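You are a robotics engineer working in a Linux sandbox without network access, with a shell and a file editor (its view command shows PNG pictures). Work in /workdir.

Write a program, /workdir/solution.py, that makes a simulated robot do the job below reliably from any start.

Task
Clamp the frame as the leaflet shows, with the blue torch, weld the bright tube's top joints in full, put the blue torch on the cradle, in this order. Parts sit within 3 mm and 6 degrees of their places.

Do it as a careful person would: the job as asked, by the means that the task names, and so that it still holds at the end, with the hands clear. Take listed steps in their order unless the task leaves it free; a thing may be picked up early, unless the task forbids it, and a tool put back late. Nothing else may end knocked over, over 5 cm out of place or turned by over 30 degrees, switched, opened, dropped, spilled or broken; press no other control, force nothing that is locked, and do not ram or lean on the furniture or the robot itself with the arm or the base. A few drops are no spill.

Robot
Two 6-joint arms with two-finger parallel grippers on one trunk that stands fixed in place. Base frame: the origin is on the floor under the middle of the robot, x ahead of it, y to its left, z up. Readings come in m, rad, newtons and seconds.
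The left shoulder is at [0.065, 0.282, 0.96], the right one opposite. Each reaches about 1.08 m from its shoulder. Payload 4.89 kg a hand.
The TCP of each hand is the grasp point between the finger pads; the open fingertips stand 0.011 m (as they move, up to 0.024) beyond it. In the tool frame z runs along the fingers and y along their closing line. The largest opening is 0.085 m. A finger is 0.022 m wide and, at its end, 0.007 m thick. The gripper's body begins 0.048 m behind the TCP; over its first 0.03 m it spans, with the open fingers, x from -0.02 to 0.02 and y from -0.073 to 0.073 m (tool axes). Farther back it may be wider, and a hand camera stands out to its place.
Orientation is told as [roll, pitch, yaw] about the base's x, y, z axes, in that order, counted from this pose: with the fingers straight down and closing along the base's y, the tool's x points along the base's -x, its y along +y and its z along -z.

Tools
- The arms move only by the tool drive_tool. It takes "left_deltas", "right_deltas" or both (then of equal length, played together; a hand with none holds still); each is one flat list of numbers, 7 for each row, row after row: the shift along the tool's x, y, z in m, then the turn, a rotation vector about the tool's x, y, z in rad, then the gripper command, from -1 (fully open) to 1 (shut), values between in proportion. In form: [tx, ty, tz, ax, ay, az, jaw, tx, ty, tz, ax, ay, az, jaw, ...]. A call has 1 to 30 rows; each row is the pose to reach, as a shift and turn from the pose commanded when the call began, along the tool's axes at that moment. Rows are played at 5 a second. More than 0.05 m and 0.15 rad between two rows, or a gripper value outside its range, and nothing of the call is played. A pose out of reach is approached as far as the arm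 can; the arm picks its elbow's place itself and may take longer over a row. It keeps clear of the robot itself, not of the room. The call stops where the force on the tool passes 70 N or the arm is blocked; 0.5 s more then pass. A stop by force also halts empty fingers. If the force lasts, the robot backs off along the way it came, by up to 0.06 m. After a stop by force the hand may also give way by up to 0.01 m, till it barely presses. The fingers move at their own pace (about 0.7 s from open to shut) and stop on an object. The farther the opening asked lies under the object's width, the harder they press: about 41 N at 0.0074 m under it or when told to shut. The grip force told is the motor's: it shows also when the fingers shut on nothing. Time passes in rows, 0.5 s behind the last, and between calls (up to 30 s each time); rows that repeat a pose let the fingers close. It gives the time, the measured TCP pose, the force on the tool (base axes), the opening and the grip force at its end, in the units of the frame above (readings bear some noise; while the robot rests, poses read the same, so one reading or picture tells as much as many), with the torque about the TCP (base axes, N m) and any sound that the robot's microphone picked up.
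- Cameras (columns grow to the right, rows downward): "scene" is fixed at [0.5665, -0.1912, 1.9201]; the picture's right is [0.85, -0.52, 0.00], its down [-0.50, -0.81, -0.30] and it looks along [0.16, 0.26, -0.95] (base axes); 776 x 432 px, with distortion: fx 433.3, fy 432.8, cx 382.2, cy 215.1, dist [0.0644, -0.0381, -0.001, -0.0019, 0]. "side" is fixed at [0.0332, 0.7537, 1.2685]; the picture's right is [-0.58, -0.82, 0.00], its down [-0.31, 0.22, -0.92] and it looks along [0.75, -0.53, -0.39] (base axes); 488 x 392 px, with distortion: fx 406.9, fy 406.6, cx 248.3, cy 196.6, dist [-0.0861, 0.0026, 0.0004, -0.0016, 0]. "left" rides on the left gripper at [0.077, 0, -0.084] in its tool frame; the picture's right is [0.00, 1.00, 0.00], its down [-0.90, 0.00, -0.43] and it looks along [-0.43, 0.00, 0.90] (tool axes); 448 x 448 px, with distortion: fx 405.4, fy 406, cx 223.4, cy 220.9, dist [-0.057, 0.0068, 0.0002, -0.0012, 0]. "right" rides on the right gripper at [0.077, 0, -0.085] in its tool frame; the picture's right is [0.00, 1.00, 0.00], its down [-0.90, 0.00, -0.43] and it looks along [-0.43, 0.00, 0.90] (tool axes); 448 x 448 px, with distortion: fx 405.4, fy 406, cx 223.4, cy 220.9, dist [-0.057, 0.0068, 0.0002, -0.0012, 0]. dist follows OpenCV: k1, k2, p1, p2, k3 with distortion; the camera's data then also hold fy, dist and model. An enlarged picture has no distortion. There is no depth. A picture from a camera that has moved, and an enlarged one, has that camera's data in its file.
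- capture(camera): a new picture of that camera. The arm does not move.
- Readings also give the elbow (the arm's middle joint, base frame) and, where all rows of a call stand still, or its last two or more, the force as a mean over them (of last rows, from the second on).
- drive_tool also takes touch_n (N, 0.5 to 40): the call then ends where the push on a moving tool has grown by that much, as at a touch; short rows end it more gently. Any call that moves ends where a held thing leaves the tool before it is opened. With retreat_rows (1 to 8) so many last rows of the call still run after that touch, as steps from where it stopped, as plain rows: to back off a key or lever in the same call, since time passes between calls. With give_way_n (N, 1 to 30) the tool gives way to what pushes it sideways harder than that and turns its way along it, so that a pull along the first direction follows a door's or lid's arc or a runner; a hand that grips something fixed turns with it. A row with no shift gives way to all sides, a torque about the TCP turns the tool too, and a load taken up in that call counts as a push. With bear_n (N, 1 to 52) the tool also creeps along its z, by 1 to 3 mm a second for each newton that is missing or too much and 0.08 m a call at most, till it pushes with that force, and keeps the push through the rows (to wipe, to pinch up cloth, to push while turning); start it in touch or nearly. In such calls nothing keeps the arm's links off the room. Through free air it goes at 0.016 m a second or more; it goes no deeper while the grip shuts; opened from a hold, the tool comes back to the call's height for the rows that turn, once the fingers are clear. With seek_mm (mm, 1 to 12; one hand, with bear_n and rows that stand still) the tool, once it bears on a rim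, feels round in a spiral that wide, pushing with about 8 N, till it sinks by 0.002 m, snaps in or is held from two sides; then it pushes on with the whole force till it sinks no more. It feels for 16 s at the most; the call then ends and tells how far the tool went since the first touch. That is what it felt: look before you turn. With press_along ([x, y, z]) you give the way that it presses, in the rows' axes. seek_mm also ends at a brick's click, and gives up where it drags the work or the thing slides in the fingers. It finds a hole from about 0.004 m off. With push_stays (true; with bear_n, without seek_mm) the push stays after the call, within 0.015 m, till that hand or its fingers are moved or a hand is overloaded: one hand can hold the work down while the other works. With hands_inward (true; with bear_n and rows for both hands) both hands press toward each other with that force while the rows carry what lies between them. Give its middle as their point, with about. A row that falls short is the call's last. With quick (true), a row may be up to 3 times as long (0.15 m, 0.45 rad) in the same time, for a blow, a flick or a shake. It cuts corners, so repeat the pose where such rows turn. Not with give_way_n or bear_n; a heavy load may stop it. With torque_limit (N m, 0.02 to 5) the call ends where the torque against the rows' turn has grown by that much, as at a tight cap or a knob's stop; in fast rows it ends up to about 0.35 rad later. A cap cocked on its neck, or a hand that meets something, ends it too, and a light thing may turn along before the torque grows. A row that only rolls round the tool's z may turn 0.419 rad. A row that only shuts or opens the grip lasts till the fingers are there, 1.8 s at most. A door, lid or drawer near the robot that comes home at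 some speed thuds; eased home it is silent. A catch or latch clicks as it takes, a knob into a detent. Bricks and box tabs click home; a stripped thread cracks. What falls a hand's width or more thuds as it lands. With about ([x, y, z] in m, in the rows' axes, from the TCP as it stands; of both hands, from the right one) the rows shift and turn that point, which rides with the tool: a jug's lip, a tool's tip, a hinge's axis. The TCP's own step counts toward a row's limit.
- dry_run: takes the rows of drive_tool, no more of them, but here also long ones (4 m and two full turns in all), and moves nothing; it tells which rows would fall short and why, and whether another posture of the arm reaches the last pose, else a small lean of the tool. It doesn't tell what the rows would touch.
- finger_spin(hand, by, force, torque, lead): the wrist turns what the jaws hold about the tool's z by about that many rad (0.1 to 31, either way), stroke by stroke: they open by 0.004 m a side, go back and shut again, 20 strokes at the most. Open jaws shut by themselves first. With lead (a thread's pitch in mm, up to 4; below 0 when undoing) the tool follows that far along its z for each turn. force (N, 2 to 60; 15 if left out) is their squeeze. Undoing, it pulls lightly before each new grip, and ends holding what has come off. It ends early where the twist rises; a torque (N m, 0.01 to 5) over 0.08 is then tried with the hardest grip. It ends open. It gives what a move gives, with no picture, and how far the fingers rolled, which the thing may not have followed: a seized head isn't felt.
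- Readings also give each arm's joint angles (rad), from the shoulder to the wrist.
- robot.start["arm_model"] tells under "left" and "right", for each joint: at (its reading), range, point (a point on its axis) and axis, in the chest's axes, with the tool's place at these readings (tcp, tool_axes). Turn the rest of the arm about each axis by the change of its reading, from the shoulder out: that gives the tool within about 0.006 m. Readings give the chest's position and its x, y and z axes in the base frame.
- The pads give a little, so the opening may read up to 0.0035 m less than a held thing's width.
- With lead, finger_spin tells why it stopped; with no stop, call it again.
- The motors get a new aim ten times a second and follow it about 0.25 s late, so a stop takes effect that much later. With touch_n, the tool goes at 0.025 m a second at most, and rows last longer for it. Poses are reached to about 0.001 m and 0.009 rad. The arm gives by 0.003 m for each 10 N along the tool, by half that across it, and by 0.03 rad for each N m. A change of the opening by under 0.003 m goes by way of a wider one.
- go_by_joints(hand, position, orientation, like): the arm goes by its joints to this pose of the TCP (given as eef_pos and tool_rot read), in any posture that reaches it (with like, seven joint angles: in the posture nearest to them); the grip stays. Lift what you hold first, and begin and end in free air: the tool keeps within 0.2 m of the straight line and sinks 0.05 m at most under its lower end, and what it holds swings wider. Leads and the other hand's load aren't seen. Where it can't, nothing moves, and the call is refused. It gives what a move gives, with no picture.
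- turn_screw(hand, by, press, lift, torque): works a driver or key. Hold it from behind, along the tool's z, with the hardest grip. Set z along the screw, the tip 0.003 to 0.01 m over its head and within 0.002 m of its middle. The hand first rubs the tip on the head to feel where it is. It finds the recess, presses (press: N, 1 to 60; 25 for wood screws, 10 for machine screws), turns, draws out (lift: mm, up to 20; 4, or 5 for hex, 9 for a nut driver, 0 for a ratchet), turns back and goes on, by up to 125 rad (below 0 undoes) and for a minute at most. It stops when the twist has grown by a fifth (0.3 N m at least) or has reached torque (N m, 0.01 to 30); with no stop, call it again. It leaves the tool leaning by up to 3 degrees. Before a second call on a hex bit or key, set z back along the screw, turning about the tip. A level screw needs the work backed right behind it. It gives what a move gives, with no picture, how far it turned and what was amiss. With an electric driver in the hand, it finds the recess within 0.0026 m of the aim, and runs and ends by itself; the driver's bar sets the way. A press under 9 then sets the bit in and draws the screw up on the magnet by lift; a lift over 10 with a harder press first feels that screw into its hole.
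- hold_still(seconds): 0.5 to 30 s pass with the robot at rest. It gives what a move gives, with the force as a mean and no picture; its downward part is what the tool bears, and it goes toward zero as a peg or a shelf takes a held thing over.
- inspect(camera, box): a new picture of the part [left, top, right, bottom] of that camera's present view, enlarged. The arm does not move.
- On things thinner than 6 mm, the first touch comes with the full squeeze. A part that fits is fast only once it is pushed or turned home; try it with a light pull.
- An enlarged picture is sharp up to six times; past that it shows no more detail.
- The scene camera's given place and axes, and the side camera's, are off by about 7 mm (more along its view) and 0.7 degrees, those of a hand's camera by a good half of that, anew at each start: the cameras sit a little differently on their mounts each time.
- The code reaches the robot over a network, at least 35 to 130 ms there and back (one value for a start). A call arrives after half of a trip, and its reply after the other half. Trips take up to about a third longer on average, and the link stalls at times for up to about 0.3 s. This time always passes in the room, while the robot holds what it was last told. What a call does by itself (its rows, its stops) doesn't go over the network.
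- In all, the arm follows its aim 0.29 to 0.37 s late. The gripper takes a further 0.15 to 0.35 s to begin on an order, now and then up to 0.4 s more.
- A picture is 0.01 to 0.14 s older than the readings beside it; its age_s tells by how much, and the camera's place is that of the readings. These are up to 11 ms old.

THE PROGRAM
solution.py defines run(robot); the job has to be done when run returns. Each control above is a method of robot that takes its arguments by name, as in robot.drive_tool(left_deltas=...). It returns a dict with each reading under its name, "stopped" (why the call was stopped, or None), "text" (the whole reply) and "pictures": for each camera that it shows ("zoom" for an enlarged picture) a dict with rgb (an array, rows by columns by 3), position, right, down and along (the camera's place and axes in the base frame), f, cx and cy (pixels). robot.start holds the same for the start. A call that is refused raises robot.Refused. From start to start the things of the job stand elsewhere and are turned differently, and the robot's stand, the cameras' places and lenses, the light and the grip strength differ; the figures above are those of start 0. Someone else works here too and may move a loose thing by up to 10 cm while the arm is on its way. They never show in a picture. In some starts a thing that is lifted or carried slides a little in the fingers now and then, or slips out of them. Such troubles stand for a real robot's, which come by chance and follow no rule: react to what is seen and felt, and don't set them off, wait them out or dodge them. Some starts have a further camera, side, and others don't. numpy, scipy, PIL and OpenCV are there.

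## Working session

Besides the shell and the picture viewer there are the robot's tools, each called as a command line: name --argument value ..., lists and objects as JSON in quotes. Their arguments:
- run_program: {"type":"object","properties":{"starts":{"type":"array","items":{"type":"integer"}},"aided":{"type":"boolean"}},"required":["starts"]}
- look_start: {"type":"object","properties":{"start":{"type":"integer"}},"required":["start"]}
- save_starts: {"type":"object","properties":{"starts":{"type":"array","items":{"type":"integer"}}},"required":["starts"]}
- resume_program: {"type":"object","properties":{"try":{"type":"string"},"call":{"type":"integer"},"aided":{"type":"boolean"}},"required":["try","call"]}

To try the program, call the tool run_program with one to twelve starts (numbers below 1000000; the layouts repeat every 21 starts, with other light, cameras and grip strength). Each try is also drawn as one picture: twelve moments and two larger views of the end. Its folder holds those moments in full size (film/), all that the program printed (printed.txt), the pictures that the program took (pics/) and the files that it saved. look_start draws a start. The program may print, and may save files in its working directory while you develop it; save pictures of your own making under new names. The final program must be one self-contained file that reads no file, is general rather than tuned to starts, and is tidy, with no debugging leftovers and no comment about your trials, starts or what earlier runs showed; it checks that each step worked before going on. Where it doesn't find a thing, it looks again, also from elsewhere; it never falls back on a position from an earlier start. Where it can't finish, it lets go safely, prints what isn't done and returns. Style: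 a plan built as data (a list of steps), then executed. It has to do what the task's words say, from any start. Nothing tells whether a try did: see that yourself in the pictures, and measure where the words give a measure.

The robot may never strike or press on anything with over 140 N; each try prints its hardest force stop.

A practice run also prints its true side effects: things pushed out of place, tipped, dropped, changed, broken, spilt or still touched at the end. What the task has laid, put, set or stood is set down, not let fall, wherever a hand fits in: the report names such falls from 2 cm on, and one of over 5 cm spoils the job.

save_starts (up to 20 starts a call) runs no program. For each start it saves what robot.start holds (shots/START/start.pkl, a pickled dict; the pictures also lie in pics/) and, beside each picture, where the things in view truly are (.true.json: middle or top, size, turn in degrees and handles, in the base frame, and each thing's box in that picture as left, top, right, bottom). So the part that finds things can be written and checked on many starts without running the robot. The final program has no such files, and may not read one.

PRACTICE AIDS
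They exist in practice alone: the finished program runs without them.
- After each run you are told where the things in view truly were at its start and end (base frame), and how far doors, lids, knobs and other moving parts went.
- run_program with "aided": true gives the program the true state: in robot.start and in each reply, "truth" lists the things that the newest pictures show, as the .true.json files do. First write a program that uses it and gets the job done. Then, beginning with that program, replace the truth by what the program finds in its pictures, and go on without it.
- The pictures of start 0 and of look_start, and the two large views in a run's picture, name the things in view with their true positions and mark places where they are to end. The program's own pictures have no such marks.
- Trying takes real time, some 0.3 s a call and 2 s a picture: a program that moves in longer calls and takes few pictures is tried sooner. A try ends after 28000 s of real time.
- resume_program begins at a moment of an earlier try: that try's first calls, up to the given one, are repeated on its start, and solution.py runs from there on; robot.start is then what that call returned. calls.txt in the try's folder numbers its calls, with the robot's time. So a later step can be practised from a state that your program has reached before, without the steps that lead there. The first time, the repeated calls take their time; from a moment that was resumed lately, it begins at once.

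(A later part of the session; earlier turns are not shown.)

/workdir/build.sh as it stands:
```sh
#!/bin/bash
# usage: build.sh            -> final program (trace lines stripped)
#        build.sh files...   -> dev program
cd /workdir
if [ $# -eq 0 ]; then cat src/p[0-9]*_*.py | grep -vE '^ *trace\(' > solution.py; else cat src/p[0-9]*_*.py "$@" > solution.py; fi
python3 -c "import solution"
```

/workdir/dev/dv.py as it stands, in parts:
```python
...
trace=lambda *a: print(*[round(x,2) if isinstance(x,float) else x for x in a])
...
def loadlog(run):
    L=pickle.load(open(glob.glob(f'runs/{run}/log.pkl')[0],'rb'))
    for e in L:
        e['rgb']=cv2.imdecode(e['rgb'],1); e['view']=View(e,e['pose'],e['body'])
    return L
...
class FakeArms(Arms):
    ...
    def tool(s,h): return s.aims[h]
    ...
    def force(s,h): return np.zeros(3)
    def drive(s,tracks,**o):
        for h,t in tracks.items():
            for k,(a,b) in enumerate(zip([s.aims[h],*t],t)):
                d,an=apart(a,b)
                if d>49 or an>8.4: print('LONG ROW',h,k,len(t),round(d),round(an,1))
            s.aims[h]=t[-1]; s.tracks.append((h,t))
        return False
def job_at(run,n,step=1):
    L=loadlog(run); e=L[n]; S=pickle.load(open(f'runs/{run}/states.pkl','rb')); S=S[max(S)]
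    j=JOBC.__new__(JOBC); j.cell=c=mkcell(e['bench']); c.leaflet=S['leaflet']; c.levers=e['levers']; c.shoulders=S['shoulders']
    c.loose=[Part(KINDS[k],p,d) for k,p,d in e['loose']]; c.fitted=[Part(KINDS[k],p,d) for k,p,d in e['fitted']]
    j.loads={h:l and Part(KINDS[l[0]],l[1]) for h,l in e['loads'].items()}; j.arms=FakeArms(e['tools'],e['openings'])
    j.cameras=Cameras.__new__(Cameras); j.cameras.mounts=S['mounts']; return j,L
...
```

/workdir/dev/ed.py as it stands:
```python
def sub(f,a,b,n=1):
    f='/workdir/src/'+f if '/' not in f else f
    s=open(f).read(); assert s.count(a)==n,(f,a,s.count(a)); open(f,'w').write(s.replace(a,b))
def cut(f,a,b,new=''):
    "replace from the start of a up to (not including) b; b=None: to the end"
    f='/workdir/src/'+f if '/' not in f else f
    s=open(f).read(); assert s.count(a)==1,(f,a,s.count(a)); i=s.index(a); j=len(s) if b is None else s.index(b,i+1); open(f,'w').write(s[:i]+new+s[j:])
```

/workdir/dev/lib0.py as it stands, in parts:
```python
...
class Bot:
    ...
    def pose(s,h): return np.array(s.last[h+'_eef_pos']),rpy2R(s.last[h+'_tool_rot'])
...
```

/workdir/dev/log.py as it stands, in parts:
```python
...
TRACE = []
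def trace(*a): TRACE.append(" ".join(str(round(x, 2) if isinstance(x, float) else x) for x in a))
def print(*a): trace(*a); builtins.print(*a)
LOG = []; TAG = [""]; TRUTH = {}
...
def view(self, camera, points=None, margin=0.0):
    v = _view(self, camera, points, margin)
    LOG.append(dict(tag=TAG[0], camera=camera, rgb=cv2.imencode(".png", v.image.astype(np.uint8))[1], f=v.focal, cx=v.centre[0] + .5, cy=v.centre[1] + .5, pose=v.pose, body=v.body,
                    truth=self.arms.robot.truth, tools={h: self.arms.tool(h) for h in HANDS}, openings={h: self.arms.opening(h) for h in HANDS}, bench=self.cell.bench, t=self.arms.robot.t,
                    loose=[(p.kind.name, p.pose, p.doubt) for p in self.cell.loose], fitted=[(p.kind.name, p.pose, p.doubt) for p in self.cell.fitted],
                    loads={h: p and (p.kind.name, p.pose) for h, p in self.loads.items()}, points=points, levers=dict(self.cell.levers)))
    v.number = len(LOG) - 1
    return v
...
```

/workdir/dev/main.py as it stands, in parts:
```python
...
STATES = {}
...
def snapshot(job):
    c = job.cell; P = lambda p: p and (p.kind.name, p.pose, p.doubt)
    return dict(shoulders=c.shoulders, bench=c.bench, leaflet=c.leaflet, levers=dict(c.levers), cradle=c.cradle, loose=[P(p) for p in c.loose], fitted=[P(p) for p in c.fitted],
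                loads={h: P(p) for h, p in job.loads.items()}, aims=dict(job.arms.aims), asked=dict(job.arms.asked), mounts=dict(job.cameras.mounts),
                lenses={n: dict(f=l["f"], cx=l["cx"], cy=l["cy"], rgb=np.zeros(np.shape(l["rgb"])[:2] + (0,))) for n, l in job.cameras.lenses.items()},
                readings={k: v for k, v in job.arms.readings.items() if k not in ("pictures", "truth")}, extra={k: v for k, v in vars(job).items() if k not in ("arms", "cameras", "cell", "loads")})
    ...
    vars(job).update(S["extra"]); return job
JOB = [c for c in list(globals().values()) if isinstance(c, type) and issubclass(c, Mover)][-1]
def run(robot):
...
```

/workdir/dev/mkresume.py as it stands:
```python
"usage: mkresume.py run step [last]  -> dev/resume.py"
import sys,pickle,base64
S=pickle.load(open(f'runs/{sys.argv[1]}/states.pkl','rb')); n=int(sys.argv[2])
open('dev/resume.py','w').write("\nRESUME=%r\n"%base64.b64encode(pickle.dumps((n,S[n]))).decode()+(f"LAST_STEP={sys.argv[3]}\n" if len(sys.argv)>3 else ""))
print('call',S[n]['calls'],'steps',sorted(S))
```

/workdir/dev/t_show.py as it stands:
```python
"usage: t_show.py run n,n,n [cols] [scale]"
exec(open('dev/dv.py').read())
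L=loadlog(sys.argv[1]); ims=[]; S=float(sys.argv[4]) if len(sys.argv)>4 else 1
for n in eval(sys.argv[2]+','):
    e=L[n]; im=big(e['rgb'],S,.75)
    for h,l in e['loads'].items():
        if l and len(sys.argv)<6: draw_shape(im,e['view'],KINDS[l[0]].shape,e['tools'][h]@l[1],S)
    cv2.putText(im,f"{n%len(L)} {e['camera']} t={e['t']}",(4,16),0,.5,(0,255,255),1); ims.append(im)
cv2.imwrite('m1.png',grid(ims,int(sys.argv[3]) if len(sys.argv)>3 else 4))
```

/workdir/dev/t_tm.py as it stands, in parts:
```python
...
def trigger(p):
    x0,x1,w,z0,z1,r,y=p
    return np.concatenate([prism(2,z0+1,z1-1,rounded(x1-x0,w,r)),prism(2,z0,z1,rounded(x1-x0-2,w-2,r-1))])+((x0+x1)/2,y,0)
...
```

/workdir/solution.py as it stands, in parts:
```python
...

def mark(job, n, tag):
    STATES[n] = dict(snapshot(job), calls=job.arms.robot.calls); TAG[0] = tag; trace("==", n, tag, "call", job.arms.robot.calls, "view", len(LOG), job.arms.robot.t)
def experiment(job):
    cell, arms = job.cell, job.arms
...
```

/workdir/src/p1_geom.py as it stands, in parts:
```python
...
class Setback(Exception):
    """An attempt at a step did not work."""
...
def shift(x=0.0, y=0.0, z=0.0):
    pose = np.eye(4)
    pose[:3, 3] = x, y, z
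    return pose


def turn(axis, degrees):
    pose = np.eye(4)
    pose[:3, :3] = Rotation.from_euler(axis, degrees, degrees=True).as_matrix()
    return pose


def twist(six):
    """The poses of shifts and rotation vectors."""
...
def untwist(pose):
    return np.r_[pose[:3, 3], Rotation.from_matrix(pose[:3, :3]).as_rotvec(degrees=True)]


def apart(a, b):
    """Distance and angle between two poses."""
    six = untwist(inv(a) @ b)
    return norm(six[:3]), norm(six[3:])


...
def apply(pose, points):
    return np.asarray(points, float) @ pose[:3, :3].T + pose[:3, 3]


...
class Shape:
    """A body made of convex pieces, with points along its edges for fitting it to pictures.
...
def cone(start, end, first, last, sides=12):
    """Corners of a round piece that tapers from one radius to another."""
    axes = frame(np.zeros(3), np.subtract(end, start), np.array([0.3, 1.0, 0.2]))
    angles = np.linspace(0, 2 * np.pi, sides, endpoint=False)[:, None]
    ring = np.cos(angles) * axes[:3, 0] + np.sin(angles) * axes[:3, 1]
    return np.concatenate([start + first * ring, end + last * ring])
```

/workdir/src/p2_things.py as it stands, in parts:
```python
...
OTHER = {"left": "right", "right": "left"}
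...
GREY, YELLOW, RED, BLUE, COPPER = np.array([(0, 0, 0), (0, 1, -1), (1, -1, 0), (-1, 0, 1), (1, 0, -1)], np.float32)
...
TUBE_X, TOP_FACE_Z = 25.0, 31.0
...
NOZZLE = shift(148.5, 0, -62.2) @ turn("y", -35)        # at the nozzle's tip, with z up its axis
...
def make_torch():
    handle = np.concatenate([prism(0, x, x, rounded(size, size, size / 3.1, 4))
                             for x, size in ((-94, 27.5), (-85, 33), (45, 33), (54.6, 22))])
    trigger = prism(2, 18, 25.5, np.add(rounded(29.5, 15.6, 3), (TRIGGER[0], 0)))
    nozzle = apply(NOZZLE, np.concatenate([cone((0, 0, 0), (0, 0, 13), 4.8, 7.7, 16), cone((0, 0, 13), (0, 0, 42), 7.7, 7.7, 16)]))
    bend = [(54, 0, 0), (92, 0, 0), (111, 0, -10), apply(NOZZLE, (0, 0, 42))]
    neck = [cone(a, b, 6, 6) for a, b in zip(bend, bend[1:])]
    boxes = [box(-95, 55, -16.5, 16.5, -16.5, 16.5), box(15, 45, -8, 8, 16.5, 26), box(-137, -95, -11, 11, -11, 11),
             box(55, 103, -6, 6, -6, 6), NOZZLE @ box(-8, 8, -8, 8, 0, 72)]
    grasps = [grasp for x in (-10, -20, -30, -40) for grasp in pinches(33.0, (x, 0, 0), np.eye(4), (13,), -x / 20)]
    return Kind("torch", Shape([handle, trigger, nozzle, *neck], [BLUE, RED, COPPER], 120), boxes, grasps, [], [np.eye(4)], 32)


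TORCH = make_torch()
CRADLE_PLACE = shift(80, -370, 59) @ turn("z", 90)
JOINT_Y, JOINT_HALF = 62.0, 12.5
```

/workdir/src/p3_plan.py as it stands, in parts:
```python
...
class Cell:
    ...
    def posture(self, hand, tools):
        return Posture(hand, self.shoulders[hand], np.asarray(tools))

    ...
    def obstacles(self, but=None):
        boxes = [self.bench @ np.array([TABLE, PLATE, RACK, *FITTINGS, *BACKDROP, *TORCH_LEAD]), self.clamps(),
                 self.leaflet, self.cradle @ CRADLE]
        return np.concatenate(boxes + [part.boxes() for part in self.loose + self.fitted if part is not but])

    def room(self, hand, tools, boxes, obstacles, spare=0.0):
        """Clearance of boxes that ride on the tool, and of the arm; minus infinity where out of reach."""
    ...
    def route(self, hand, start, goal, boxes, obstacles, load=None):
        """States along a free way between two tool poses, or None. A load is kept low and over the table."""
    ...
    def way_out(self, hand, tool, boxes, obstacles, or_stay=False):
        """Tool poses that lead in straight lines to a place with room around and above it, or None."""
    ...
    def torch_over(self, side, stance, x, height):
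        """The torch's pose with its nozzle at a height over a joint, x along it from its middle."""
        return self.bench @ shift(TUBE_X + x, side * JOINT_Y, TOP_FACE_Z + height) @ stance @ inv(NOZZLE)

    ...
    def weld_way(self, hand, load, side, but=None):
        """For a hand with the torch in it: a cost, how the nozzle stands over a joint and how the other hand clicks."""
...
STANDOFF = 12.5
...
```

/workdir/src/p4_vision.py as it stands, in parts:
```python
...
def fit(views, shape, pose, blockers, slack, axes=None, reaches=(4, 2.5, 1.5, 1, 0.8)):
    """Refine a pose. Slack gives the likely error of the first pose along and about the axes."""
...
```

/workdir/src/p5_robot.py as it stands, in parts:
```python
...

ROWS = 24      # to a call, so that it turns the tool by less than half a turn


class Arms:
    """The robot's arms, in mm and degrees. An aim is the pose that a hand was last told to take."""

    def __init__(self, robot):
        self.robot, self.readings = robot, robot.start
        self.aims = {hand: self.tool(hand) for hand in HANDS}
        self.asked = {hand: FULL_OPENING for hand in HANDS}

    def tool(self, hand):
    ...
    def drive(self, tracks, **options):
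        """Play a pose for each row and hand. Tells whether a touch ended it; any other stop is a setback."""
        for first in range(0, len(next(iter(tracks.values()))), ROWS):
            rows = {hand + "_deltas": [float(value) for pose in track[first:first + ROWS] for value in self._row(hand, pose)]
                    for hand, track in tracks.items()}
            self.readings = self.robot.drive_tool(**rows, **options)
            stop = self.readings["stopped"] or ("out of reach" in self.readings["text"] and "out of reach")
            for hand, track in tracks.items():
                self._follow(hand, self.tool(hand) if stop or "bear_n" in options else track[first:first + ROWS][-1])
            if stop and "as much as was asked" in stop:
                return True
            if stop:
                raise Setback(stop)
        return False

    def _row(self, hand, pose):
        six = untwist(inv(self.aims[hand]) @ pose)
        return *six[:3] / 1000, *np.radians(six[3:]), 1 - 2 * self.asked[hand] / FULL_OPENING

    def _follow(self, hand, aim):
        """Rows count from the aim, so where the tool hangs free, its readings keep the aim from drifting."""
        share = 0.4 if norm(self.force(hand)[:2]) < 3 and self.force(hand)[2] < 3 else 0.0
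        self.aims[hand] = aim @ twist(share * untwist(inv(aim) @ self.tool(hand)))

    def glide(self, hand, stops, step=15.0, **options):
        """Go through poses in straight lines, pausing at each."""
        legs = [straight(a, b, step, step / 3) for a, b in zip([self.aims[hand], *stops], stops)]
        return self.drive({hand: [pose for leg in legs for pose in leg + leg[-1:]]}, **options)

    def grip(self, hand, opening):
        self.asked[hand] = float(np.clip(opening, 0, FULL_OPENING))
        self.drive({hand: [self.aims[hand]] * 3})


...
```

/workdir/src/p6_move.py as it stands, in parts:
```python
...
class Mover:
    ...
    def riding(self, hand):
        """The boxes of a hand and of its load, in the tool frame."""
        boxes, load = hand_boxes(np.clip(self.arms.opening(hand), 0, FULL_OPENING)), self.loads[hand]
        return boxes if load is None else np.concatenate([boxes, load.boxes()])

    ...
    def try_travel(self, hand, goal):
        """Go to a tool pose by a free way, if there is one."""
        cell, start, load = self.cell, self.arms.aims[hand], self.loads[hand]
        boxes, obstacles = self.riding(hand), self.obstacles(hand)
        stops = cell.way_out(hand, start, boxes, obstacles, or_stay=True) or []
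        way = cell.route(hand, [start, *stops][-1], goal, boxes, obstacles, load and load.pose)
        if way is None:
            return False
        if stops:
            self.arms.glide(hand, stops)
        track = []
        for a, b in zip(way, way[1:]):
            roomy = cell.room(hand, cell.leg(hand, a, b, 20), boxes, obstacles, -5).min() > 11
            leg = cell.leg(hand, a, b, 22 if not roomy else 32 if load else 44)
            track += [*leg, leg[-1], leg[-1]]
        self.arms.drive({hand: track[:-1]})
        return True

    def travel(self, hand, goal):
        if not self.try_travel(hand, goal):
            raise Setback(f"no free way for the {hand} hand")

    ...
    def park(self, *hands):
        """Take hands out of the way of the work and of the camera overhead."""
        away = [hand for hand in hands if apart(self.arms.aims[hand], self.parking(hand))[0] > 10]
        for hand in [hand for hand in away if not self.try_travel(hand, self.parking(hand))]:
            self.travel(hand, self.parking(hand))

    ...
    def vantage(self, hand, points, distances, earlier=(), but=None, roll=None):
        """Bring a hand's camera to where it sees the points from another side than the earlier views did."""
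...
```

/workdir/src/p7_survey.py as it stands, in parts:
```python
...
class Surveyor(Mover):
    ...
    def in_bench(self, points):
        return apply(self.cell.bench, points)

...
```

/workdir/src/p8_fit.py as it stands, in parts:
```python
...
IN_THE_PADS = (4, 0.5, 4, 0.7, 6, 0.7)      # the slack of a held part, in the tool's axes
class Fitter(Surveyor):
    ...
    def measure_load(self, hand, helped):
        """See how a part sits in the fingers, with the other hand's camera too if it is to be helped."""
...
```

```bash
cd /workdir; python3 - <<'EOF'
exec(open('dev/ed.py').read())
sub('p5_robot.py','''        self.aims[hand] = aim @ twist(''','''        trace(*(("   off aim", hand, untwist(inv(aim) @ self.tool(hand)), self.force(hand), self.readings["t"]) if apart(aim, self.tool(hand))[0] > 1.8 else ()))
        self.aims[hand] = aim @ twist(''')
sub('dev/log.py','def trace(*a): TRACE','def trace(*a): a and TRACE')
sub('dev/main.py','JOB = [c','''def mark(job, n, tag):
    STATES[n] = dict(snapshot(job), calls=job.arms.robot.calls); TAG[0] = tag; trace("==", n, tag, "call", job.arms.robot.calls, "view", len(LOG), job.arms.robot.t)
JOB = [c''')
EOF
cat > dev/t_nz.py <<'EOF'
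exec(open('dev/dv.py').read())
L=loadlog('014_start0'); e=L[-1]; P=e['tools']['right']@e['loads']['right'][1]; B=inv(e['bench'])
print(apply(B@P,NOZZLE[:3,3]))
for ns in ((10,11),(12,),(13,),(12,13),(10,12,13),(10,11,12,13,14),(10,13),(10,12)):
    f=fit([L[n]['view'] for n in ns],TORCH.shape,P,(),IN_THE_PADS,e['tools']['right']); print(ns,round(f.support,2),round(f.length),np.round(apply(B@f.pose,NOZZLE[:3,3]),2).tolist(),untwist(inv(P)@f.pose))
EOF
timeout 100 python3 dev/t_nz.py
python3 dev/mkresume.py 014_start0 12; cat > dev/e7.py <<'EOF'

def experiment(job):
    cell, arms = job.cell, job.arms; hand, other = "right", "left"; load = job.loads[hand]
    cost, stance, press = cell.weld_way(hand, load.pose, -1)
    torch = arms.tool(hand) @ load.pose
    arms.grip(other, 0)
    job.travel(other, torch @ shift(z=25) @ press)
    job.view(other); job.view(hand)
    arms.glide(other, [torch @ shift(z=4) @ press], 5)
    job.view(other); job.view(hand)
    mark(job, 13, "ready")
    t0 = arms.tool(hand)
    def step(d):
        arms.drive({other: [torch @ shift(z=d) @ press] * 3}); R = torch[:3, :3].T
        trace(d, apply(inv(torch) @ arms.tool(other) @ inv(press), (0, 0, 0)), R @ arms.force(other), R @ arms.force(hand), "tip", apply(arms.tool(hand) @ load.pose, NOZZLE[:3, 3]) - apply(torch, NOZZLE[:3, 3]))
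    for d in (2, 0, -2, -4, -6, -8, -10, 6): 
        step(d)
        if d in (-4, -10, 6): job.view(hand)
    job.view(other); job.view("scene", apply(torch, [(0, 0, 0), NOZZLE[:3, 3]]), 30)
    arms.robot.hold_still(seconds=2)
    for d in (-10, 6): step(d)
    job.view(hand)
EOF
./build.sh dev/log.py dev/main.py dev/resume.py dev/e7.py
```

```text
[ 11.4 -62.5  76. ]
(10, 11) 0.66 627 [11.0, -62.17, 76.24] [-0.1  0.4  0.1 -0.2 -0.   0.1]
(12,) 0.48 107 [9.87, -62.08, 78.21] [-1.7 -0.2  1.4  0.2 -0.1  0.6]
(13,) 0.81 110 [12.18, -57.98, 79.35] [-0.2 -0.1  0.6  0.1 -1.7  0.6]
(12, 13) 0.43 217 [11.71, -62.75, 76.85] [-0.3  0.1  1.  -0.   0.2 -0.2]
(10, 12, 13) 0.5 378 [11.85, -62.63, 76.73] [-0.5  0.3  0.3 -0.7 -0.1  0. ]
(10, 11, 12, 13, 14) 0.54 942 [12.01, -62.39, 76.41] [-0.   0.3  0.2 -0.6 -0.1 -0.1]
(10, 13) 0.63 267 [12.36, -58.49, 79.04] [-0.5  0.1 -0.3 -0.5 -1.9  0.6]
(10, 12) 0.48 276 [10.62, -62.46, 77.63] [-1.1  0.1  1.3 -0.6  0.1  0.5]
call 339 steps [8, 9, 10, 11, 12]
```

resume_program --try "014_start0" --call 339 --aided true

```text
start 0: the program ran to its end; ended at 778 s after 24 calls; force stops 0; side effects: small torch is still touched; picture: runs/015_start0/film.png
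truly, at the start (base frame, m): yellow nest middle [0.671, 0.374, 0.756], turned -94.0 degrees; yellow nest middle [0.637, 0.136, 0.754], turned 10.0 degrees; yellow nest middle [0.684, 0.306, 0.756], turned -89.0 degrees; yellow nest middle [0.771, -0.178, 0.756], turned -105.0 degrees; dark beam middle [0.833, 0.452, 0.752], turned 153.0 degrees; dark beam middle [0.915, 0.582, 0.752], turned -172.0 degrees; bright tube middle [0.677, 0.494, 0.752], turned 114.0 degrees; blue torch middle [0.925, -0.259, 0.806], turned -90.0 degrees; cradle top [0.925, -0.27, 0.813], turned -90.0 degrees; right fixture clamp lever middle [0.817, -0.113, 0.833], turned to 60.0 degrees (shut 0.0, open 60.0); right fixture clamp arm middle [0.817, -0.018, 0.861], turned to 80.0 degrees (shut -2.0, open 82.0); left fixture clamp arm middle [0.817, 0.218, 0.861], turned to 80.0 degrees (shut -2.0, open 82.0); left fixture clamp lever middle [0.817, 0.313, 0.833], turned to 60.0 degrees (shut 0.0, open 60.0); blue torch trigger middle [0.925, -0.24, 0.853], slid to -0.0 (shut 0.0, open 0.005)
truly, at the end (base frame, m): yellow nest middle [0.923, 0.175, 0.776], turned 90.0 degrees; yellow nest middle [0.767, 0.175, 0.776], turned -90.0 degrees; yellow nest middle [0.923, 0.025, 0.776], turned 90.0 degrees; yellow nest middle [0.767, 0.025, 0.776], turned -90.0 degrees; dark beam middle [0.845, 0.025, 0.79], turned 180.0 degrees; dark beam middle [0.846, 0.175, 0.79], turned 180.0 degrees; bright tube middle [0.87, 0.099, 0.79], turned 90.0 degrees; blue torch middle [0.811, -0.042, 0.957], turned -119.0 degrees; cradle top [0.925, -0.27, 0.813], turned -90.0 degrees; blue torch trigger middle [0.831, -0.005, 0.985], slid to -0.0 (shut 0.0, open 0.005); right fixture clamp lever middle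 [0.817, -0.052, 0.871], turned to 0.0 degrees (shut 0.0, open 60.0); right fixture clamp arm middle [0.817, 0.01, 0.823], turned to 0.0 degrees (shut -2.0, open 82.0); left fixture clamp arm middle [0.817, 0.19, 0.823], turned to 0.0 degrees (shut -2.0, open 82.0); left fixture clamp lever middle [0.817, 0.252, 0.871], turned to 0.0 degrees (shut 0.0, open 60.0); blue torch lead middle [0.867, -0.297, 0.849]; orange welder switch middle [1.158, -0.194, 0.88], turned to 90.0 degrees (shut 0.0, open 90.0)
truly, parts that move: right fixture clamp lever turns from 0 (shut) to 60 (open) degrees: 60 at the start, -0 to 60 on the way, 0 at the end; right fixture clamp arm turns from -2 (shut) to 82 (open) degrees: 80 at the start, 0 to 80 on the way, 0 at the end; left fixture clamp arm turns from -2 (shut) to 82 (open) degrees: 80 at the start, 0 to 80 on the way, 0 at the end; left fixture clamp lever turns from 0 (shut) to 60 (open) degrees: 60 at the start, -0 to 60 on the way, 0 at the end; blue torch trigger slides from 0 (shut) to 5 (open) mm: -0 at the start, -0 to 4 on the way, -0 at the end; orange welder switch turns from 0 (shut) to 90 (open) degrees: 90 at the start, 90 to 90 on the way, 90 at the end; orange welder dial turns from -120 (shut) to 120 (open) degrees: -0 at the start, -0 to -0 on the way, -0 at the end
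```

```bash
cd /workdir; cat runs/015_start0/trace.txt | cut -c1-190 | sed 's/np.float64//g'; timeout 100 python3 dev/t_show.py 015_start0 0,1,2,3,4,5,6,7,8,9 4 1 x
```

```text
== 13 ready call 346 view 4 761.0
2 [-0.26 -0.2   2.19] [-0.45  0.07  0.17] [ 2.32 -0.82 -2.28] tip [-0.59  0.26  0.1 ]
0 [-0.47  0.16  0.09] [-0.21  0.7  -0.02] [ 1.69 -0.9  -3.33] tip [-0.59  0.16  0.1 ]
-2 [-0.38 -0.02 -2.27] [-0.01  0.29 -0.49] [ 2.37 -0.83 -2.74] tip [-0.59  0.16 -0.  ]
-4 [-0.16 -0.49 -4.43] [ 0.19 -0.47  2.45] [ 2.71 -0.38 -5.31] tip [-1.   -0.39 -0.81]
-6 [ 0.2  -0.21 -5.73] [-0.2  -0.35  2.67] [ 3.18 -0.03 -5.95] tip [-1.08 -0.43 -1.32]
-8 [ 0.   -0.35 -7.23] [-0.49  0.97  3.56] [ 2.59 -0.9  -5.63] tip [-1.23 -0.91 -1.52]
   [drive_tool t=771.0] heard: click
-10 [ 0.39 -0.33 -8.42] [ 0.29 -0.65  3.5 ] [ 2.41 -0.48 -7.22] tip [-1.33 -0.91 -1.62]
6 [-0.11 -0.39  4.93] [-0.05  0.93 -0.28] [ 2.18  1.14 -3.48] tip [-0.49  0.36  0.2 ]
   [drive_tool t=776.9] heard: click
-10 [ 0.32  0.47 -9.15] [ 1.64 -1.55  3.71] [ 0.65  1.44 -6.26] tip [-2.46 -1.33 -2.23]
6 [0.32 0.6  4.5 ] [ 0.27 -0.36 -0.42] [ 1.78 -0.52 -3.03] tip [-0.59  0.46  0.1 ]
```

View /workdir/m1.png

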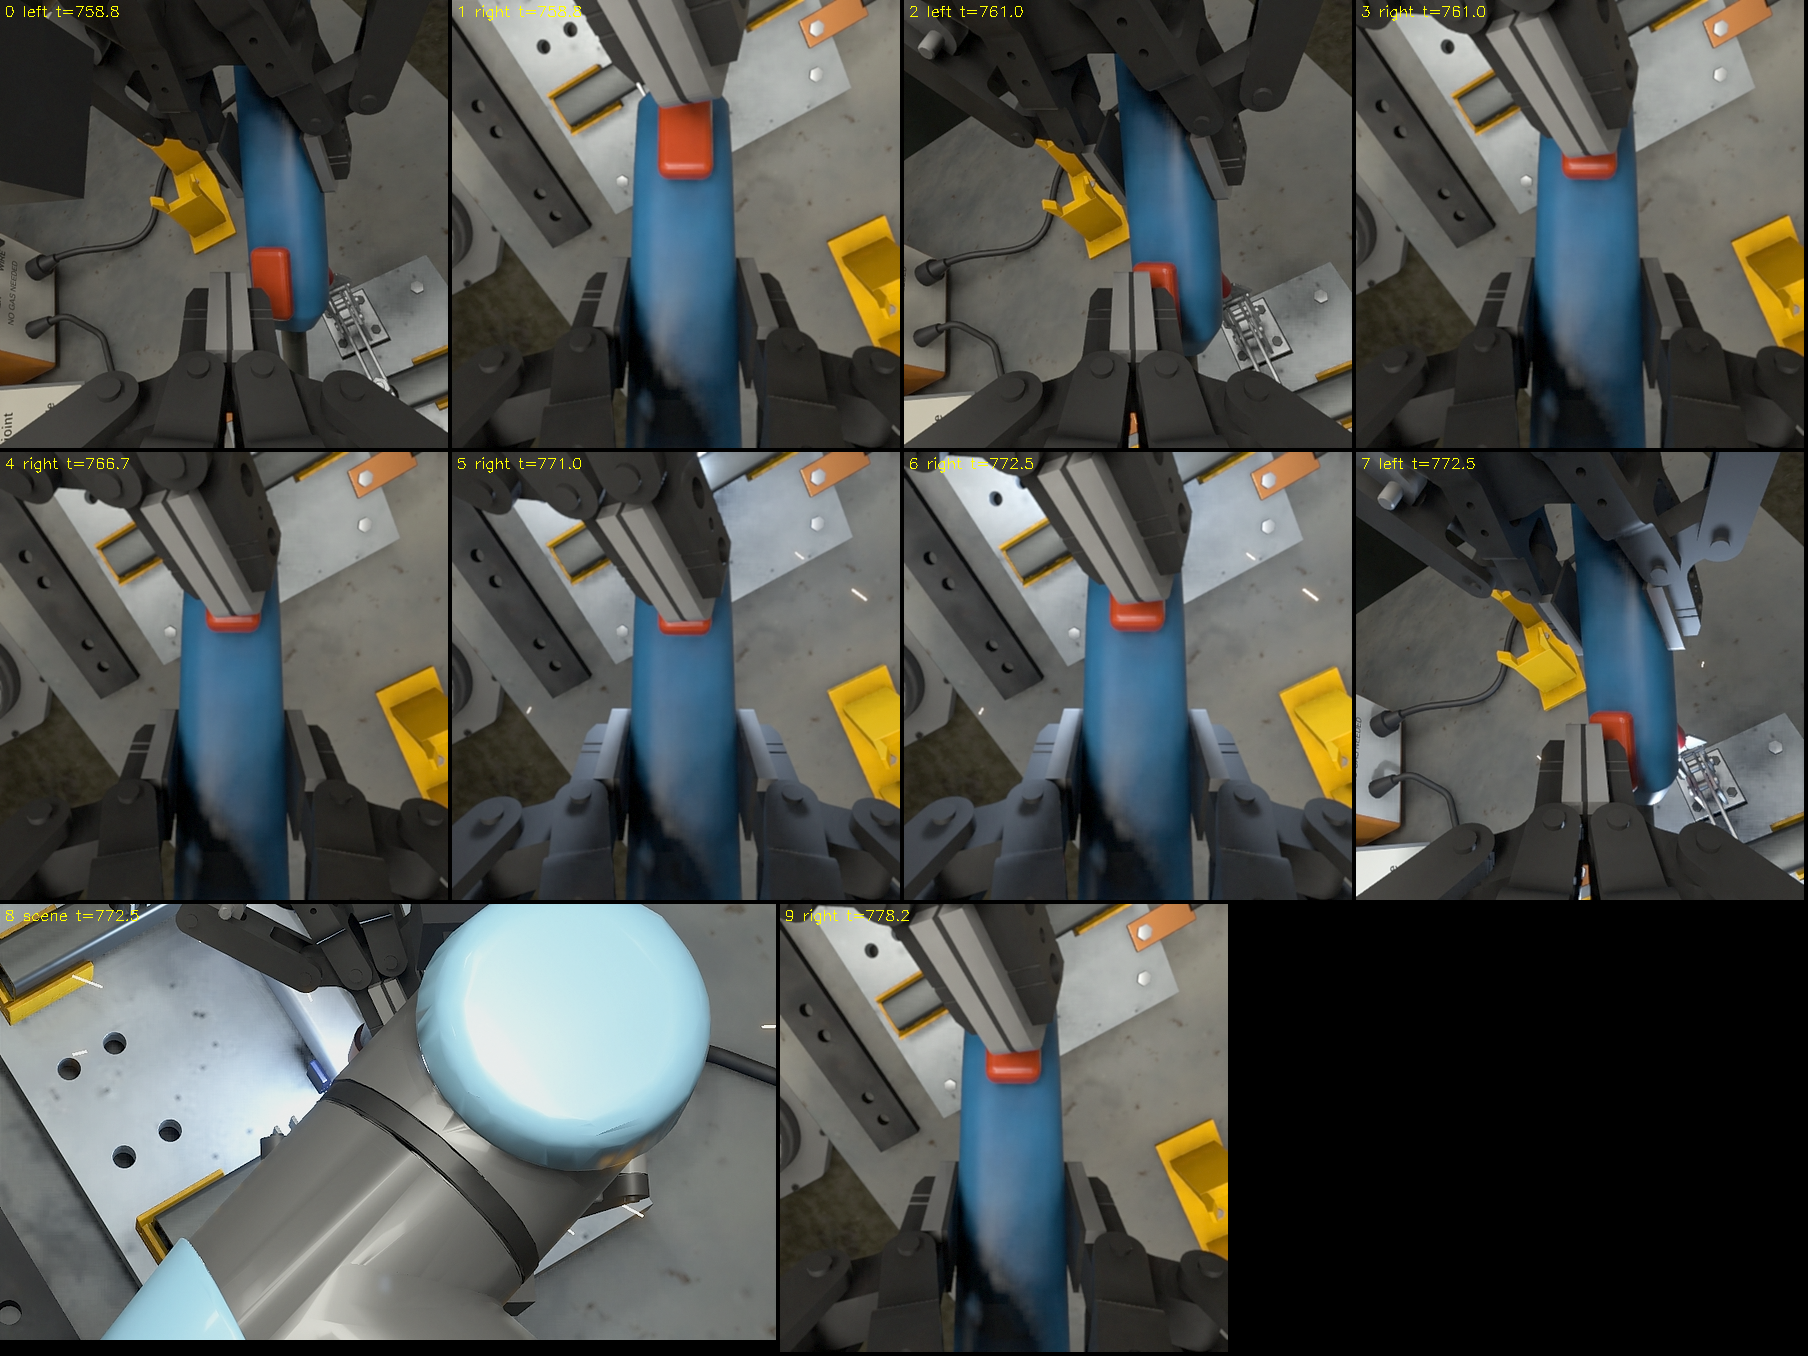

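```bash
cd /workdir; cat > dev/t_nz.py <<'EOF'
exec(open('dev/dv.py').read())
L=loadlog('014_start0'); e=L[-1]; P=e['tools']['right']@e['loads']['right'][1]
M=loadlog('013_start9'); T=[e for e in M if e['tag']=='torch']; Q=T[0]['bench']@CRADLE_PLACE
cases=[([L[n]['view']],P) for n in (12,13)]+[([T[n]['view']],Q) for n in (5,7,8)]+[([L[n]['view'] for n in (12,13)],P),([T[n]['view'] for n in (5,7,8)],Q)]
neck=TORCH.shape.pieces[3:]
for r0,r1,l0,l1 in ((4.8,7.7,13,42),(5,8,13,42),(5,8,13,43),(5.2,8,14,43),(5,8,14,42),(5,7.7,13,43),(4.6,7.5,13,42),(5,7.5,14,43),(5.4,7.7,13,42)):
    nz=apply(NOZZLE, np.concatenate([cone((0, 0, 0), (0, 0, l0), r0, r1, 16), cone((0, 0, l0), (0, 0, l1), r1, r1, 16)]))
    S=Shape([nz,*neck],[COPPER],120)
    F=[fit(v,S,p,(),(1.5,1.5,1.5,1,1,1)) for v,p in cases]; print(r0,r1,l0,l1,[round(float(f.support),2) for f in F],[apply(inv(p@NOZZLE)@f.pose@NOZZLE,(0,0,0)) for f,(v,p) in zip(F,cases)][-2:])
EOF
timeout 100 python3 dev/t_nz.py
cat > src/p8b_weld.py <<'EOF'


# ------------------------------------------------------------------------------------------ welding

TRAVEL_STEP = 1.2       # of the nozzle in each row of a fifth of a second
FINGER_READY, FINGER_PRESSED = 3.0, -12.0       # heights of the fingertips' aim over the trigger


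class Welder(Clamper):
    """Works the torch: one hand holds it and the other clicks its trigger."""

    def weld_pass(self, hand, side, stance, press, step=TRAVEL_STEP, height=STANDOFF, aside=0.0):
        cell, arms, other, load = self.cell, self.arms, OTHER[hand], self.loads[hand]
        rows = int(round((2 * JOINT_HALF + 2) / step))
        places = (np.arange(-2, rows + 3) - rows / 2) * step
        click = [FINGER_READY, (FINGER_READY + FINGER_PRESSED) / 2, FINGER_PRESSED, FINGER_PRESSED / 2 + 2, FINGER_READY]
        fingers = click + [FINGER_READY] * (rows - 5) + click
        torches = [shift(y=aside) @ cell.torch_over(side, stance, x, height) for x in places]
        arms.glide(hand, [torches[0] @ inv(load.pose)], 6)
        arms.glide(hand, [torches[0] @ inv(load.pose)], 6)
        arms.grip(other, 0)
        self.travel(other, torches[0] @ shift(z=25) @ press)
        arms.glide(other, [torches[0] @ shift(z=FINGER_READY) @ press], 6)
        trace("  start", apply(inv(cell.bench) @ arms.tool(hand) @ load.pose, NOZZLE[:3, 3]), apply(inv(cell.bench) @ torches[0], NOZZLE[:3, 3]), len(torches), arms.readings["t"])
        arms.drive({hand: [torch @ inv(load.pose) for torch in torches[1:]],
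                    other: [torch @ shift(z=finger) @ press for torch, finger in zip(torches, fingers)][1:]})
        trace("  end", apply(inv(cell.bench) @ arms.tool(hand) @ load.pose, NOZZLE[:3, 3]), apply(inv(cell.bench) @ torches[-1], NOZZLE[:3, 3]), arms.readings["t"], {k: v for k, v in arms.readings.items() if "hear" in k or "sound" in k})
        arms.glide(other, [torches[-1] @ shift(z=25) @ press], 8)
EOF
python3 - <<'EOF'
exec(open('dev/ed.py').read())
cut('p5_robot.py','ROWS = 24','class Arms','''ROWS = 30      # the most that a call takes


''')
cut('p5_robot.py','        for first in range','            self.readings = self.robot.drive_tool','''        while any(tracks.values()):
            count = min(self._rows_for_a_call(hand, track) for hand, track in tracks.items())
            rows = {hand + "_deltas": [float(value) for pose in track[:count] for value in self._row(hand, pose)]
                    for hand, track in tracks.items()}
''')
sub('p5_robot.py','track[first:first + ROWS][-1])','track[count - 1])')
sub('p5_robot.py','''                raise Setback(stop)
''','''                raise Setback(stop)
            tracks = {hand: track[count:] for hand, track in tracks.items()}
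''')
sub('p5_robot.py','''    def _row(''','''    def _rows_for_a_call(self, hand, track):
        """Rows give their turn from the call's start, so a call stays under half a turn."""
        return len(list(itertools.takewhile(lambda pose: apart(self.aims[hand], pose)[1] < 165, track[:ROWS])))

    def _row(''')
EOF
cat > dev/e7.py <<'EOF'

def look_joint(job, hand, side):
    pts = job.in_bench([(TUBE_X + x, side * JOINT_Y + y, TOP_FACE_Z) for x in (-16, 16) for y in (-8, 8)]); seen = []
    for k in range(2):
        if job.vantage(hand, pts, (200, 240), seen): seen.append(job.view(hand, pts, 12))
def experiment(job):
    cell, arms = job.cell, job.arms; hand, other = "right", "left"; load = job.loads[hand]
    for side, opts in PASSES:
        cost, stance, press = cell.weld_way(hand, load.pose, side)
        job.park(other); job.travel(hand, cell.torch_over(side, stance, -15, 30) @ inv(load.pose))
        job.measure_load(hand, True)
        job.weld_pass(hand, side, stance, press, **opts); job.view(hand)
        job.park(other); job.travel(hand, shift(-30, -150, 40) @ arms.aims[hand])
        look_joint(job, other, side)
    job.park(other, hand)
    job.view("scene", job.in_bench([(0, -70, 31), (50, 70, 31)]), 5)
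    look_joint(job, other, -1)
PASSES = [(-1, {}), (1, dict(step=2.4))]
EOF
./build.sh dev/log.py dev/main.py dev/resume.py dev/e7.py
```

```text
4.8 7.7 13 42 [0.46, 0.72, 0.55, 0.66, 0.66, 0.44, 0.51] [array([-0.1, -0.4,  0.8]), array([0. , 0.5, 0.2])]
5 8 13 42 [0.67, 0.92, 0.77, 0.9, 0.79, 0.64, 0.74] [array([-0.1, -0.8,  0.8]), array([-0.2,  0.3,  0.2])]
5 8 13 43 [0.63, 0.89, 0.79, 0.9, 0.7, 0.7, 0.74] [array([-0.2, -1. ,  0.3]), array([-0.2,  0.3, -0. ])]
5.2 8 14 43 [0.63, 0.89, 0.79, 0.91, 0.71, 0.7, 0.76] [array([-0.3, -1.1,  0.4]), array([-0.3,  0.2,  0. ])]
5 8 14 42 [0.68, 0.9, 0.76, 0.9, 0.78, 0.64, 0.73] [array([-0.2, -0.7,  0.8]), array([-0.1,  0.3,  0.2])]
5 7.7 13 43 [0.44, 0.7, 0.57, 0.7, 0.61, 0.48, 0.53] [array([-0.2, -0.8,  0.5]), array([-0.1,  0.3,  0.1])]
4.6 7.5 13 42 [0.32, 0.51, 0.48, 0.51, 0.52, 0.39, 0.44] [array([0.3, 0. , 0.9]), array([0.4, 0.8, 0.3])]
5 7.5 14 43 [0.33, 0.49, 0.45, 0.52, 0.53, 0.42, 0.45] [array([ 0. , -0.4,  0.8]), array([0.1, 0.5, 0.3])]
5.4 7.7 13 42 [0.46, 0.77, 0.54, 0.71, 0.73, 0.47, 0.56] [array([-0.1, -0.8,  1. ]), array([-0.3,  0.2,  0.3])]
```

resume_program --try "014_start0" --call 339 --aided true

```text
start 0: the program ran to its end; ended at 780 s after 8 calls; force stops 0; side effects: small torch is still touched; picture: runs/016_start0/film.png
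truly, at the start (base frame, m): yellow nest middle [0.671, 0.374, 0.756], turned -94.0 degrees; yellow nest middle [0.637, 0.136, 0.754], turned 10.0 degrees; yellow nest middle [0.684, 0.306, 0.756], turned -89.0 degrees; yellow nest middle [0.771, -0.178, 0.756], turned -105.0 degrees; dark beam middle [0.833, 0.452, 0.752], turned 153.0 degrees; dark beam middle [0.915, 0.582, 0.752], turned -172.0 degrees; bright tube middle [0.677, 0.494, 0.752], turned 114.0 degrees; blue torch middle [0.925, -0.259, 0.806], turned -90.0 degrees; cradle top [0.925, -0.27, 0.813], turned -90.0 degrees; right fixture clamp lever middle [0.817, -0.113, 0.833], turned to 60.0 degrees (shut 0.0, open 60.0); right fixture clamp arm middle [0.817, -0.018, 0.861], turned to 80.0 degrees (shut -2.0, open 82.0); left fixture clamp arm middle [0.817, 0.218, 0.861], turned to 80.0 degrees (shut -2.0, open 82.0); left fixture clamp lever middle [0.817, 0.313, 0.833], turned to 60.0 degrees (shut 0.0, open 60.0); blue torch trigger middle [0.925, -0.24, 0.853], slid to -0.0 (shut 0.0, open 0.005)
truly, at the end (base frame, m): yellow nest middle [0.923, 0.175, 0.776], turned 90.0 degrees; yellow nest middle [0.767, 0.175, 0.776], turned -90.0 degrees; yellow nest middle [0.923, 0.025, 0.776], turned 90.0 degrees; yellow nest middle [0.767, 0.025, 0.776], turned -90.0 degrees; dark beam middle [0.845, 0.025, 0.79], turned 180.0 degrees; dark beam middle [0.846, 0.175, 0.79], turned 180.0 degrees; bright tube middle [0.87, 0.099, 0.79], turned 90.0 degrees; blue torch middle [0.81, -0.042, 0.925], turned -119.0 degrees; cradle top [0.925, -0.27, 0.813], turned -90.0 degrees; blue torch trigger middle [0.83, -0.005, 0.953], slid to -0.0 (shut 0.0, open 0.005); right fixture clamp lever middle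 [0.817, -0.052, 0.871], turned to 0.0 degrees (shut 0.0, open 60.0); right fixture clamp arm middle [0.817, 0.01, 0.823], turned to 0.0 degrees (shut -2.0, open 82.0); left fixture clamp arm middle [0.817, 0.19, 0.823], turned to 0.0 degrees (shut -2.0, open 82.0); blue torch lead middle [0.864, -0.299, 0.833]; left fixture clamp lever middle [0.817, 0.252, 0.871], turned to 0.0 degrees (shut 0.0, open 60.0); orange welder switch middle [1.158, -0.194, 0.88], turned to 90.0 degrees (shut 0.0, open 90.0)
truly, parts that move: right fixture clamp lever turns from 0 (shut) to 60 (open) degrees: 60 at the start, 0 to 60 on the way, 0 at the end; right fixture clamp arm turns from -2 (shut) to 82 (open) degrees: 80 at the start, 0 to 80 on the way, 0 at the end; left fixture clamp arm turns from -2 (shut) to 82 (open) degrees: 80 at the start, 0 to 80 on the way, 0 at the end; left fixture clamp lever turns from 0 (shut) to 60 (open) degrees: 60 at the start, 0 to 60 on the way, 0 at the end; blue torch trigger slides from 0 (shut) to 5 (open) mm: -0 at the start, -0 to -0 on the way, -0 at the end; orange welder switch turns from 0 (shut) to 90 (open) degrees: 90 at the start, 90 to 90 on the way, 90 at the end
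"solution.py", line 1816, in weld_pass
    self.travel(other, torches[0] @ shift(z=25) @ press)
    ~~~~~~~~~~~^^^^^^^^^^^^^^^^^^^^^^^^^^^^^^^^^^^^^^^^^
  File "solution.py", line 1370, in travel
    raise Setback(f"no free way for the {hand} hand")
<run_path>.Setback: no free way for the left hand
```

```bash
cd /workdir; python3 - <<'EOF'
exec(open('dev/ed.py').read())
sub('p2_things.py','cone((0, 0, 0), (0, 0, 13), 4.8, 7.7, 16), cone((0, 0, 13), (0, 0, 42), 7.7, 7.7, 16)','cone((0, 0, 0), (0, 0, 14), 5.1, 8.1, 16), cone((0, 0, 14), (0, 0, 42.5), 8.1, 8.1, 16)')
sub('dev/dv.py',"S=pickle.load(open(f'runs/{run}/states.pkl','rb')); S=S[max(S)]","S=pickle.load(open(f'runs/{base or run}/states.pkl','rb')); S=S[max(S)]")
sub('dev/dv.py',"def job_at(run,n,step=1)","def job_at(run,n,base=None)")
EOF
cat > dev/t_x.py <<'EOF'
exec(open('dev/dv.py').read())
j,L=job_at('016_start0',-1,'014_start0'); c=j.cell; load=j.loads['right']
cost,stance,press=c.weld_way('right',load.pose,-1)
T=c.torch_over(-1,stance,-15.6,12.5); j.arms.aims['right']=T@inv(load.pose); j.arms.asked['left']=0
goal=T@shift(z=25)@press; ob=j.obstacles('left'); b=j.riding('left')
print(untwist(stance),press, c.room('left',[goal,j.arms.aims['left']],b,ob,-5), c.posture('left',goal).stretch,c.posture('left',goal).roll, c.posture('left',j.arms.aims['left']).roll)
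print([round(c.room('left',[shift(z=z)@goal],b,ob,-5)[0],1) for z in range(0,200,20)])
print([round(c.room('left',[goal@shift(z=-z)],b,ob,-5)[0],1) for z in range(0,200,20)])
print(c.way_out('left',goal,b,ob)); print(j.arms.aims['left'], c.way_out('left',j.arms.aims['left'],b,ob,True))
EOF
timeout 100 python3 dev/t_x.py | sed 's/np.float64//g'
```

```text
[ 0.  0.  0.  0.  0. 60.] [[-0.9  0.1 -0.3 30.2]
 [ 0.2  0.9 -0.4  7.7]
 [ 0.3 -0.5 -0.8 53.3]
 [ 0.   0.   0.   1. ]] [15.4 16. ] 705.926845808937 -67.07487032294917 -21.833710471175998
[(15.4), (2.1), (-10.9), (-22.2), (-34.5), (-29.4), (-12.3), (0.5), (16.0), (9.5)]
[(15.4), (16.0), (16.0), (16.0), (16.0), (16.0), (16.0), (16.0), (16.0), (16.0)]
[array([[  -0.5,   -0.9,   -0. ,  839.6],
       [  -0.4,    0.3,   -0.9,   97.1],
       [   0.8,   -0.4,   -0.5, 1038.3],
       [   0. ,    0. ,    0. ,    1. ]])]
[[  -0.9    0.1    0.4  673.5]
 [  -0.1    1.    -0.2   25.7]
 [  -0.4   -0.3   -0.9 1089.3]
 [   0.     0.     0.     1. ]] []
```

```bash
cd /workdir; python3 - <<'EOF'
exec(open('dev/ed.py').read())
sub('p6_move.py','''        stops = cell.way_out(hand, start, boxes, obstacles, or_stay=True) or []
        way = cell.route(hand, [start, *stops][-1], goal, boxes, obstacles, load and load.pose)
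        if way is None:
            return False
        if stops:
            self.arms.glide(hand, stops)
''','''        way_out, way_in = ([end, *(cell.way_out(hand, end, boxes, obstacles, or_stay=True) or [])] for end in (start, goal))
        way = cell.route(hand, way_out[-1], way_in[-1], boxes, obstacles, load and load.pose)
        if way is None:
            return False
        self.arms.glide(hand, way_out[1:])
''')
sub('p6_move.py','''        self.arms.drive({hand: track[:-1]})
''','''        self.arms.drive({hand: track[:-1]})
        self.arms.glide(hand, way_in[-2::-1] if way_in[1:] else [], 10)
''')
EOF
./build.sh dev/log.py dev/main.py dev/resume.py dev/e7.py
```

```text
(no output)
```

resume_program --try "014_start0" --call 339 --aided true

```text
start 0: the program ran to its end; ended at 884 s after 44 calls; force stops 0; side effects: small torch is still touched; picture: runs/017_start0/film.png
truly, at the start (base frame, m): yellow nest middle [0.671, 0.374, 0.756], turned -94.0 degrees; yellow nest middle [0.637, 0.136, 0.754], turned 10.0 degrees; yellow nest middle [0.684, 0.306, 0.756], turned -89.0 degrees; yellow nest middle [0.771, -0.178, 0.756], turned -105.0 degrees; dark beam middle [0.833, 0.452, 0.752], turned 153.0 degrees; dark beam middle [0.915, 0.582, 0.752], turned -172.0 degrees; bright tube middle [0.677, 0.494, 0.752], turned 114.0 degrees; blue torch middle [0.925, -0.259, 0.806], turned -90.0 degrees; cradle top [0.925, -0.27, 0.813], turned -90.0 degrees; right fixture clamp lever middle [0.817, -0.113, 0.833], turned to 60.0 degrees (shut 0.0, open 60.0); right fixture clamp arm middle [0.817, -0.018, 0.861], turned to 80.0 degrees (shut -2.0, open 82.0); left fixture clamp arm middle [0.817, 0.218, 0.861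], turned to 80.0 degrees (shut -2.0, open 82.0); left fixture clamp lever middle [0.817, 0.313, 0.833], turned to 60.0 degrees (shut 0.0, open 60.0); blue torch trigger middle [0.925, -0.24, 0.853], slid to -0.0 (shut 0.0, open 0.005)
truly, at the end (base frame, m): yellow nest middle [0.923, 0.175, 0.776], turned 90.0 degrees; yellow nest middle [0.767, 0.175, 0.776], turned -90.0 degrees; yellow nest middle [0.923, 0.025, 0.776], turned 90.0 degrees; yellow nest middle [0.767, 0.025, 0.776], turned -90.0 degrees; dark beam middle [0.845, 0.025, 0.79], turned 180.0 degrees; dark beam middle [0.846, 0.175, 0.79], turned 180.0 degrees; bright tube middle [0.87, 0.099, 0.79], turned 90.0 degrees; blue torch middle [0.806, -0.08, 0.949], turned -119.0 degrees; cradle top [0.925, -0.27, 0.813], turned -90.0 degrees; blue torch trigger middle [0.824, -0.047, 0.982], slid to -0.0 (shut 0.0, open 0.005); right fixture clamp lever middle [0.817, -0.052, 0.871], turned to 0.0 degrees (shut 0.0, open 60.0); right fixture clamp arm middle [0.817, 0.01, 0.823], turned to 0.0 degrees (shut -2.0, open 82.0); blue torch lead middle [0.859, -0.321, 0.831]; left fixture clamp arm middle [0.817, 0.19, 0.823], turned to 0.0 degrees (shut -2.0, open 82.0); left fixture clamp lever middle [0.817, 0.252, 0.871], turned to 0.0 degrees (shut 0.0, open 60.0); orange welder switch middle [1.158, -0.194, 0.88], turned to 90.0 degrees (shut 0.0, open 90.0)
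truly, parts that move: right fixture clamp lever turns from 0 (shut) to 60 (open) degrees: 60 at the start, 0 to 60 on the way, 0 at the end; right fixture clamp arm turns from -2 (shut) to 82 (open) degrees: 80 at the start, 0 to 80 on the way, 0 at the end; left fixture clamp arm turns from -2 (shut) to 82 (open) degrees: 80 at the start, 0 to 80 on the way, 0 at the end; left fixture clamp lever turns from 0 (shut) to 60 (open) degrees: 60 at the start, 0 to 60 on the way, 0 at the end; blue torch trigger slides from 0 (shut) to 5 (open) mm: -0 at the start, -0 to -0 on the way, -0 at the end; orange welder switch turns from 0 (shut) to 90 (open) degrees: 90 at the start, 90 to 90 on the way, 90 at the end; orange welder dial turns from -120 (shut) to 120 (open) degrees: -0 at the start, -0 to -0 on the way, -0 at the end

    ~~~~~~~~^^^^^^^^^^^^^
  File "solution.py", line 1379, in park
    self.travel(hand, self.parking(hand))
    ~~~~~~~~~~~^^^^^^^^^^^^^^^^^^^^^^^^^^
  File "solution.py", line 1370, in travel
    raise Setback(f"no free way for the {hand} hand")
<run_path>.Setback: no free way for the right hand
```

```bash
cd /workdir; grep -v -E '^ +(File|~|self|job|exp)' runs/017_start0/trace.txt | cut -c1-190 | sed 's/np.float64//g' | head -30; timeout 100 python3 dev/t_show.py 017_start0 '*range(10)' 5 0.8
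```

```text
   off aim left [0.22 2.62 2.53 0.08 0.2  0.12] [-0.4  0.2 -0.3] 764.4
  load 2 0.72 644 [-0.78 -0.5   0.07 -0.    0.17  0.22] [0.09 0.22 0.14 0.16 0.07 0.31]
   off aim left [-0.04  1.49  1.63 -0.   -0.02  0.01] [ 0.3 -0.1  0.3] 783.5
  start [  9.8 -62.7  43.1] [  9.4 -62.   43.5] 27 792.1
  end [ 39.47 -63.04  43.09] [ 40.6 -62.   43.5] 798.1 {}
   off aim left [ 0.4  -0.3   3.9   0.17  0.    0.  ] [ 0.5  1.1 -0.1] 806.1
   off aim right [-0.76 -0.59  1.81  0.09 -0.1   0.04] [ 0.5  1.  -3.5] 809.6
   off aim left [-1.06 -1.51 -0.2   0.29  0.12  0.22] [-0.3 -0.4 -0.4] 814.3
   off aim left [-0.9  -1.6   1.5  -0.17 -0.11 -0.23] [ 0.8  0.2 -0.4] 823.7
   off aim left [ 1.53  1.44 -1.65  0.23 -0.   -0.09] [-0.6 -0.1  0.3] 830.6
  load 2 0.63 533 [-1.31 -0.51  0.31 -0.41  4.59 -0.34] [0.1  0.22 0.2  0.2  0.07 0.28]
  start [ 8.21 61.85 43.6 ] [ 7.  62.  43.5] 16 854.7
  end [43.74 60.54 43.7 ] [43.  62.  43.5] 858.5 {}
   off aim left [ 0.75 -1.63 -0.26  0.19 -0.19 -0.3 ] [0.1 0.2 0.5] 860.1
   off aim left [ 1.8   2.    2.1   0.34 -0.17 -0.11] [ 0.2 -1.6  0.4] 866.3
   off aim left [-1.02  0.82  1.4  -0.11 -0.11 -0.01] [-0.2  0.   0.4] 875.9
Traceback (most recent call last):
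<run_path>.Setback: no free way for the right hand
Traceback (most recent call last):
  File "/workdir/dev/t_show.py", line 4, in <module>
    for n in eval(sys.argv[2]+','):
             ~~~~^^^^^^^^^^^^^^^^^
  File "<string>", line 1
    *range(10),
    ^
SyntaxError: invalid syntax
```

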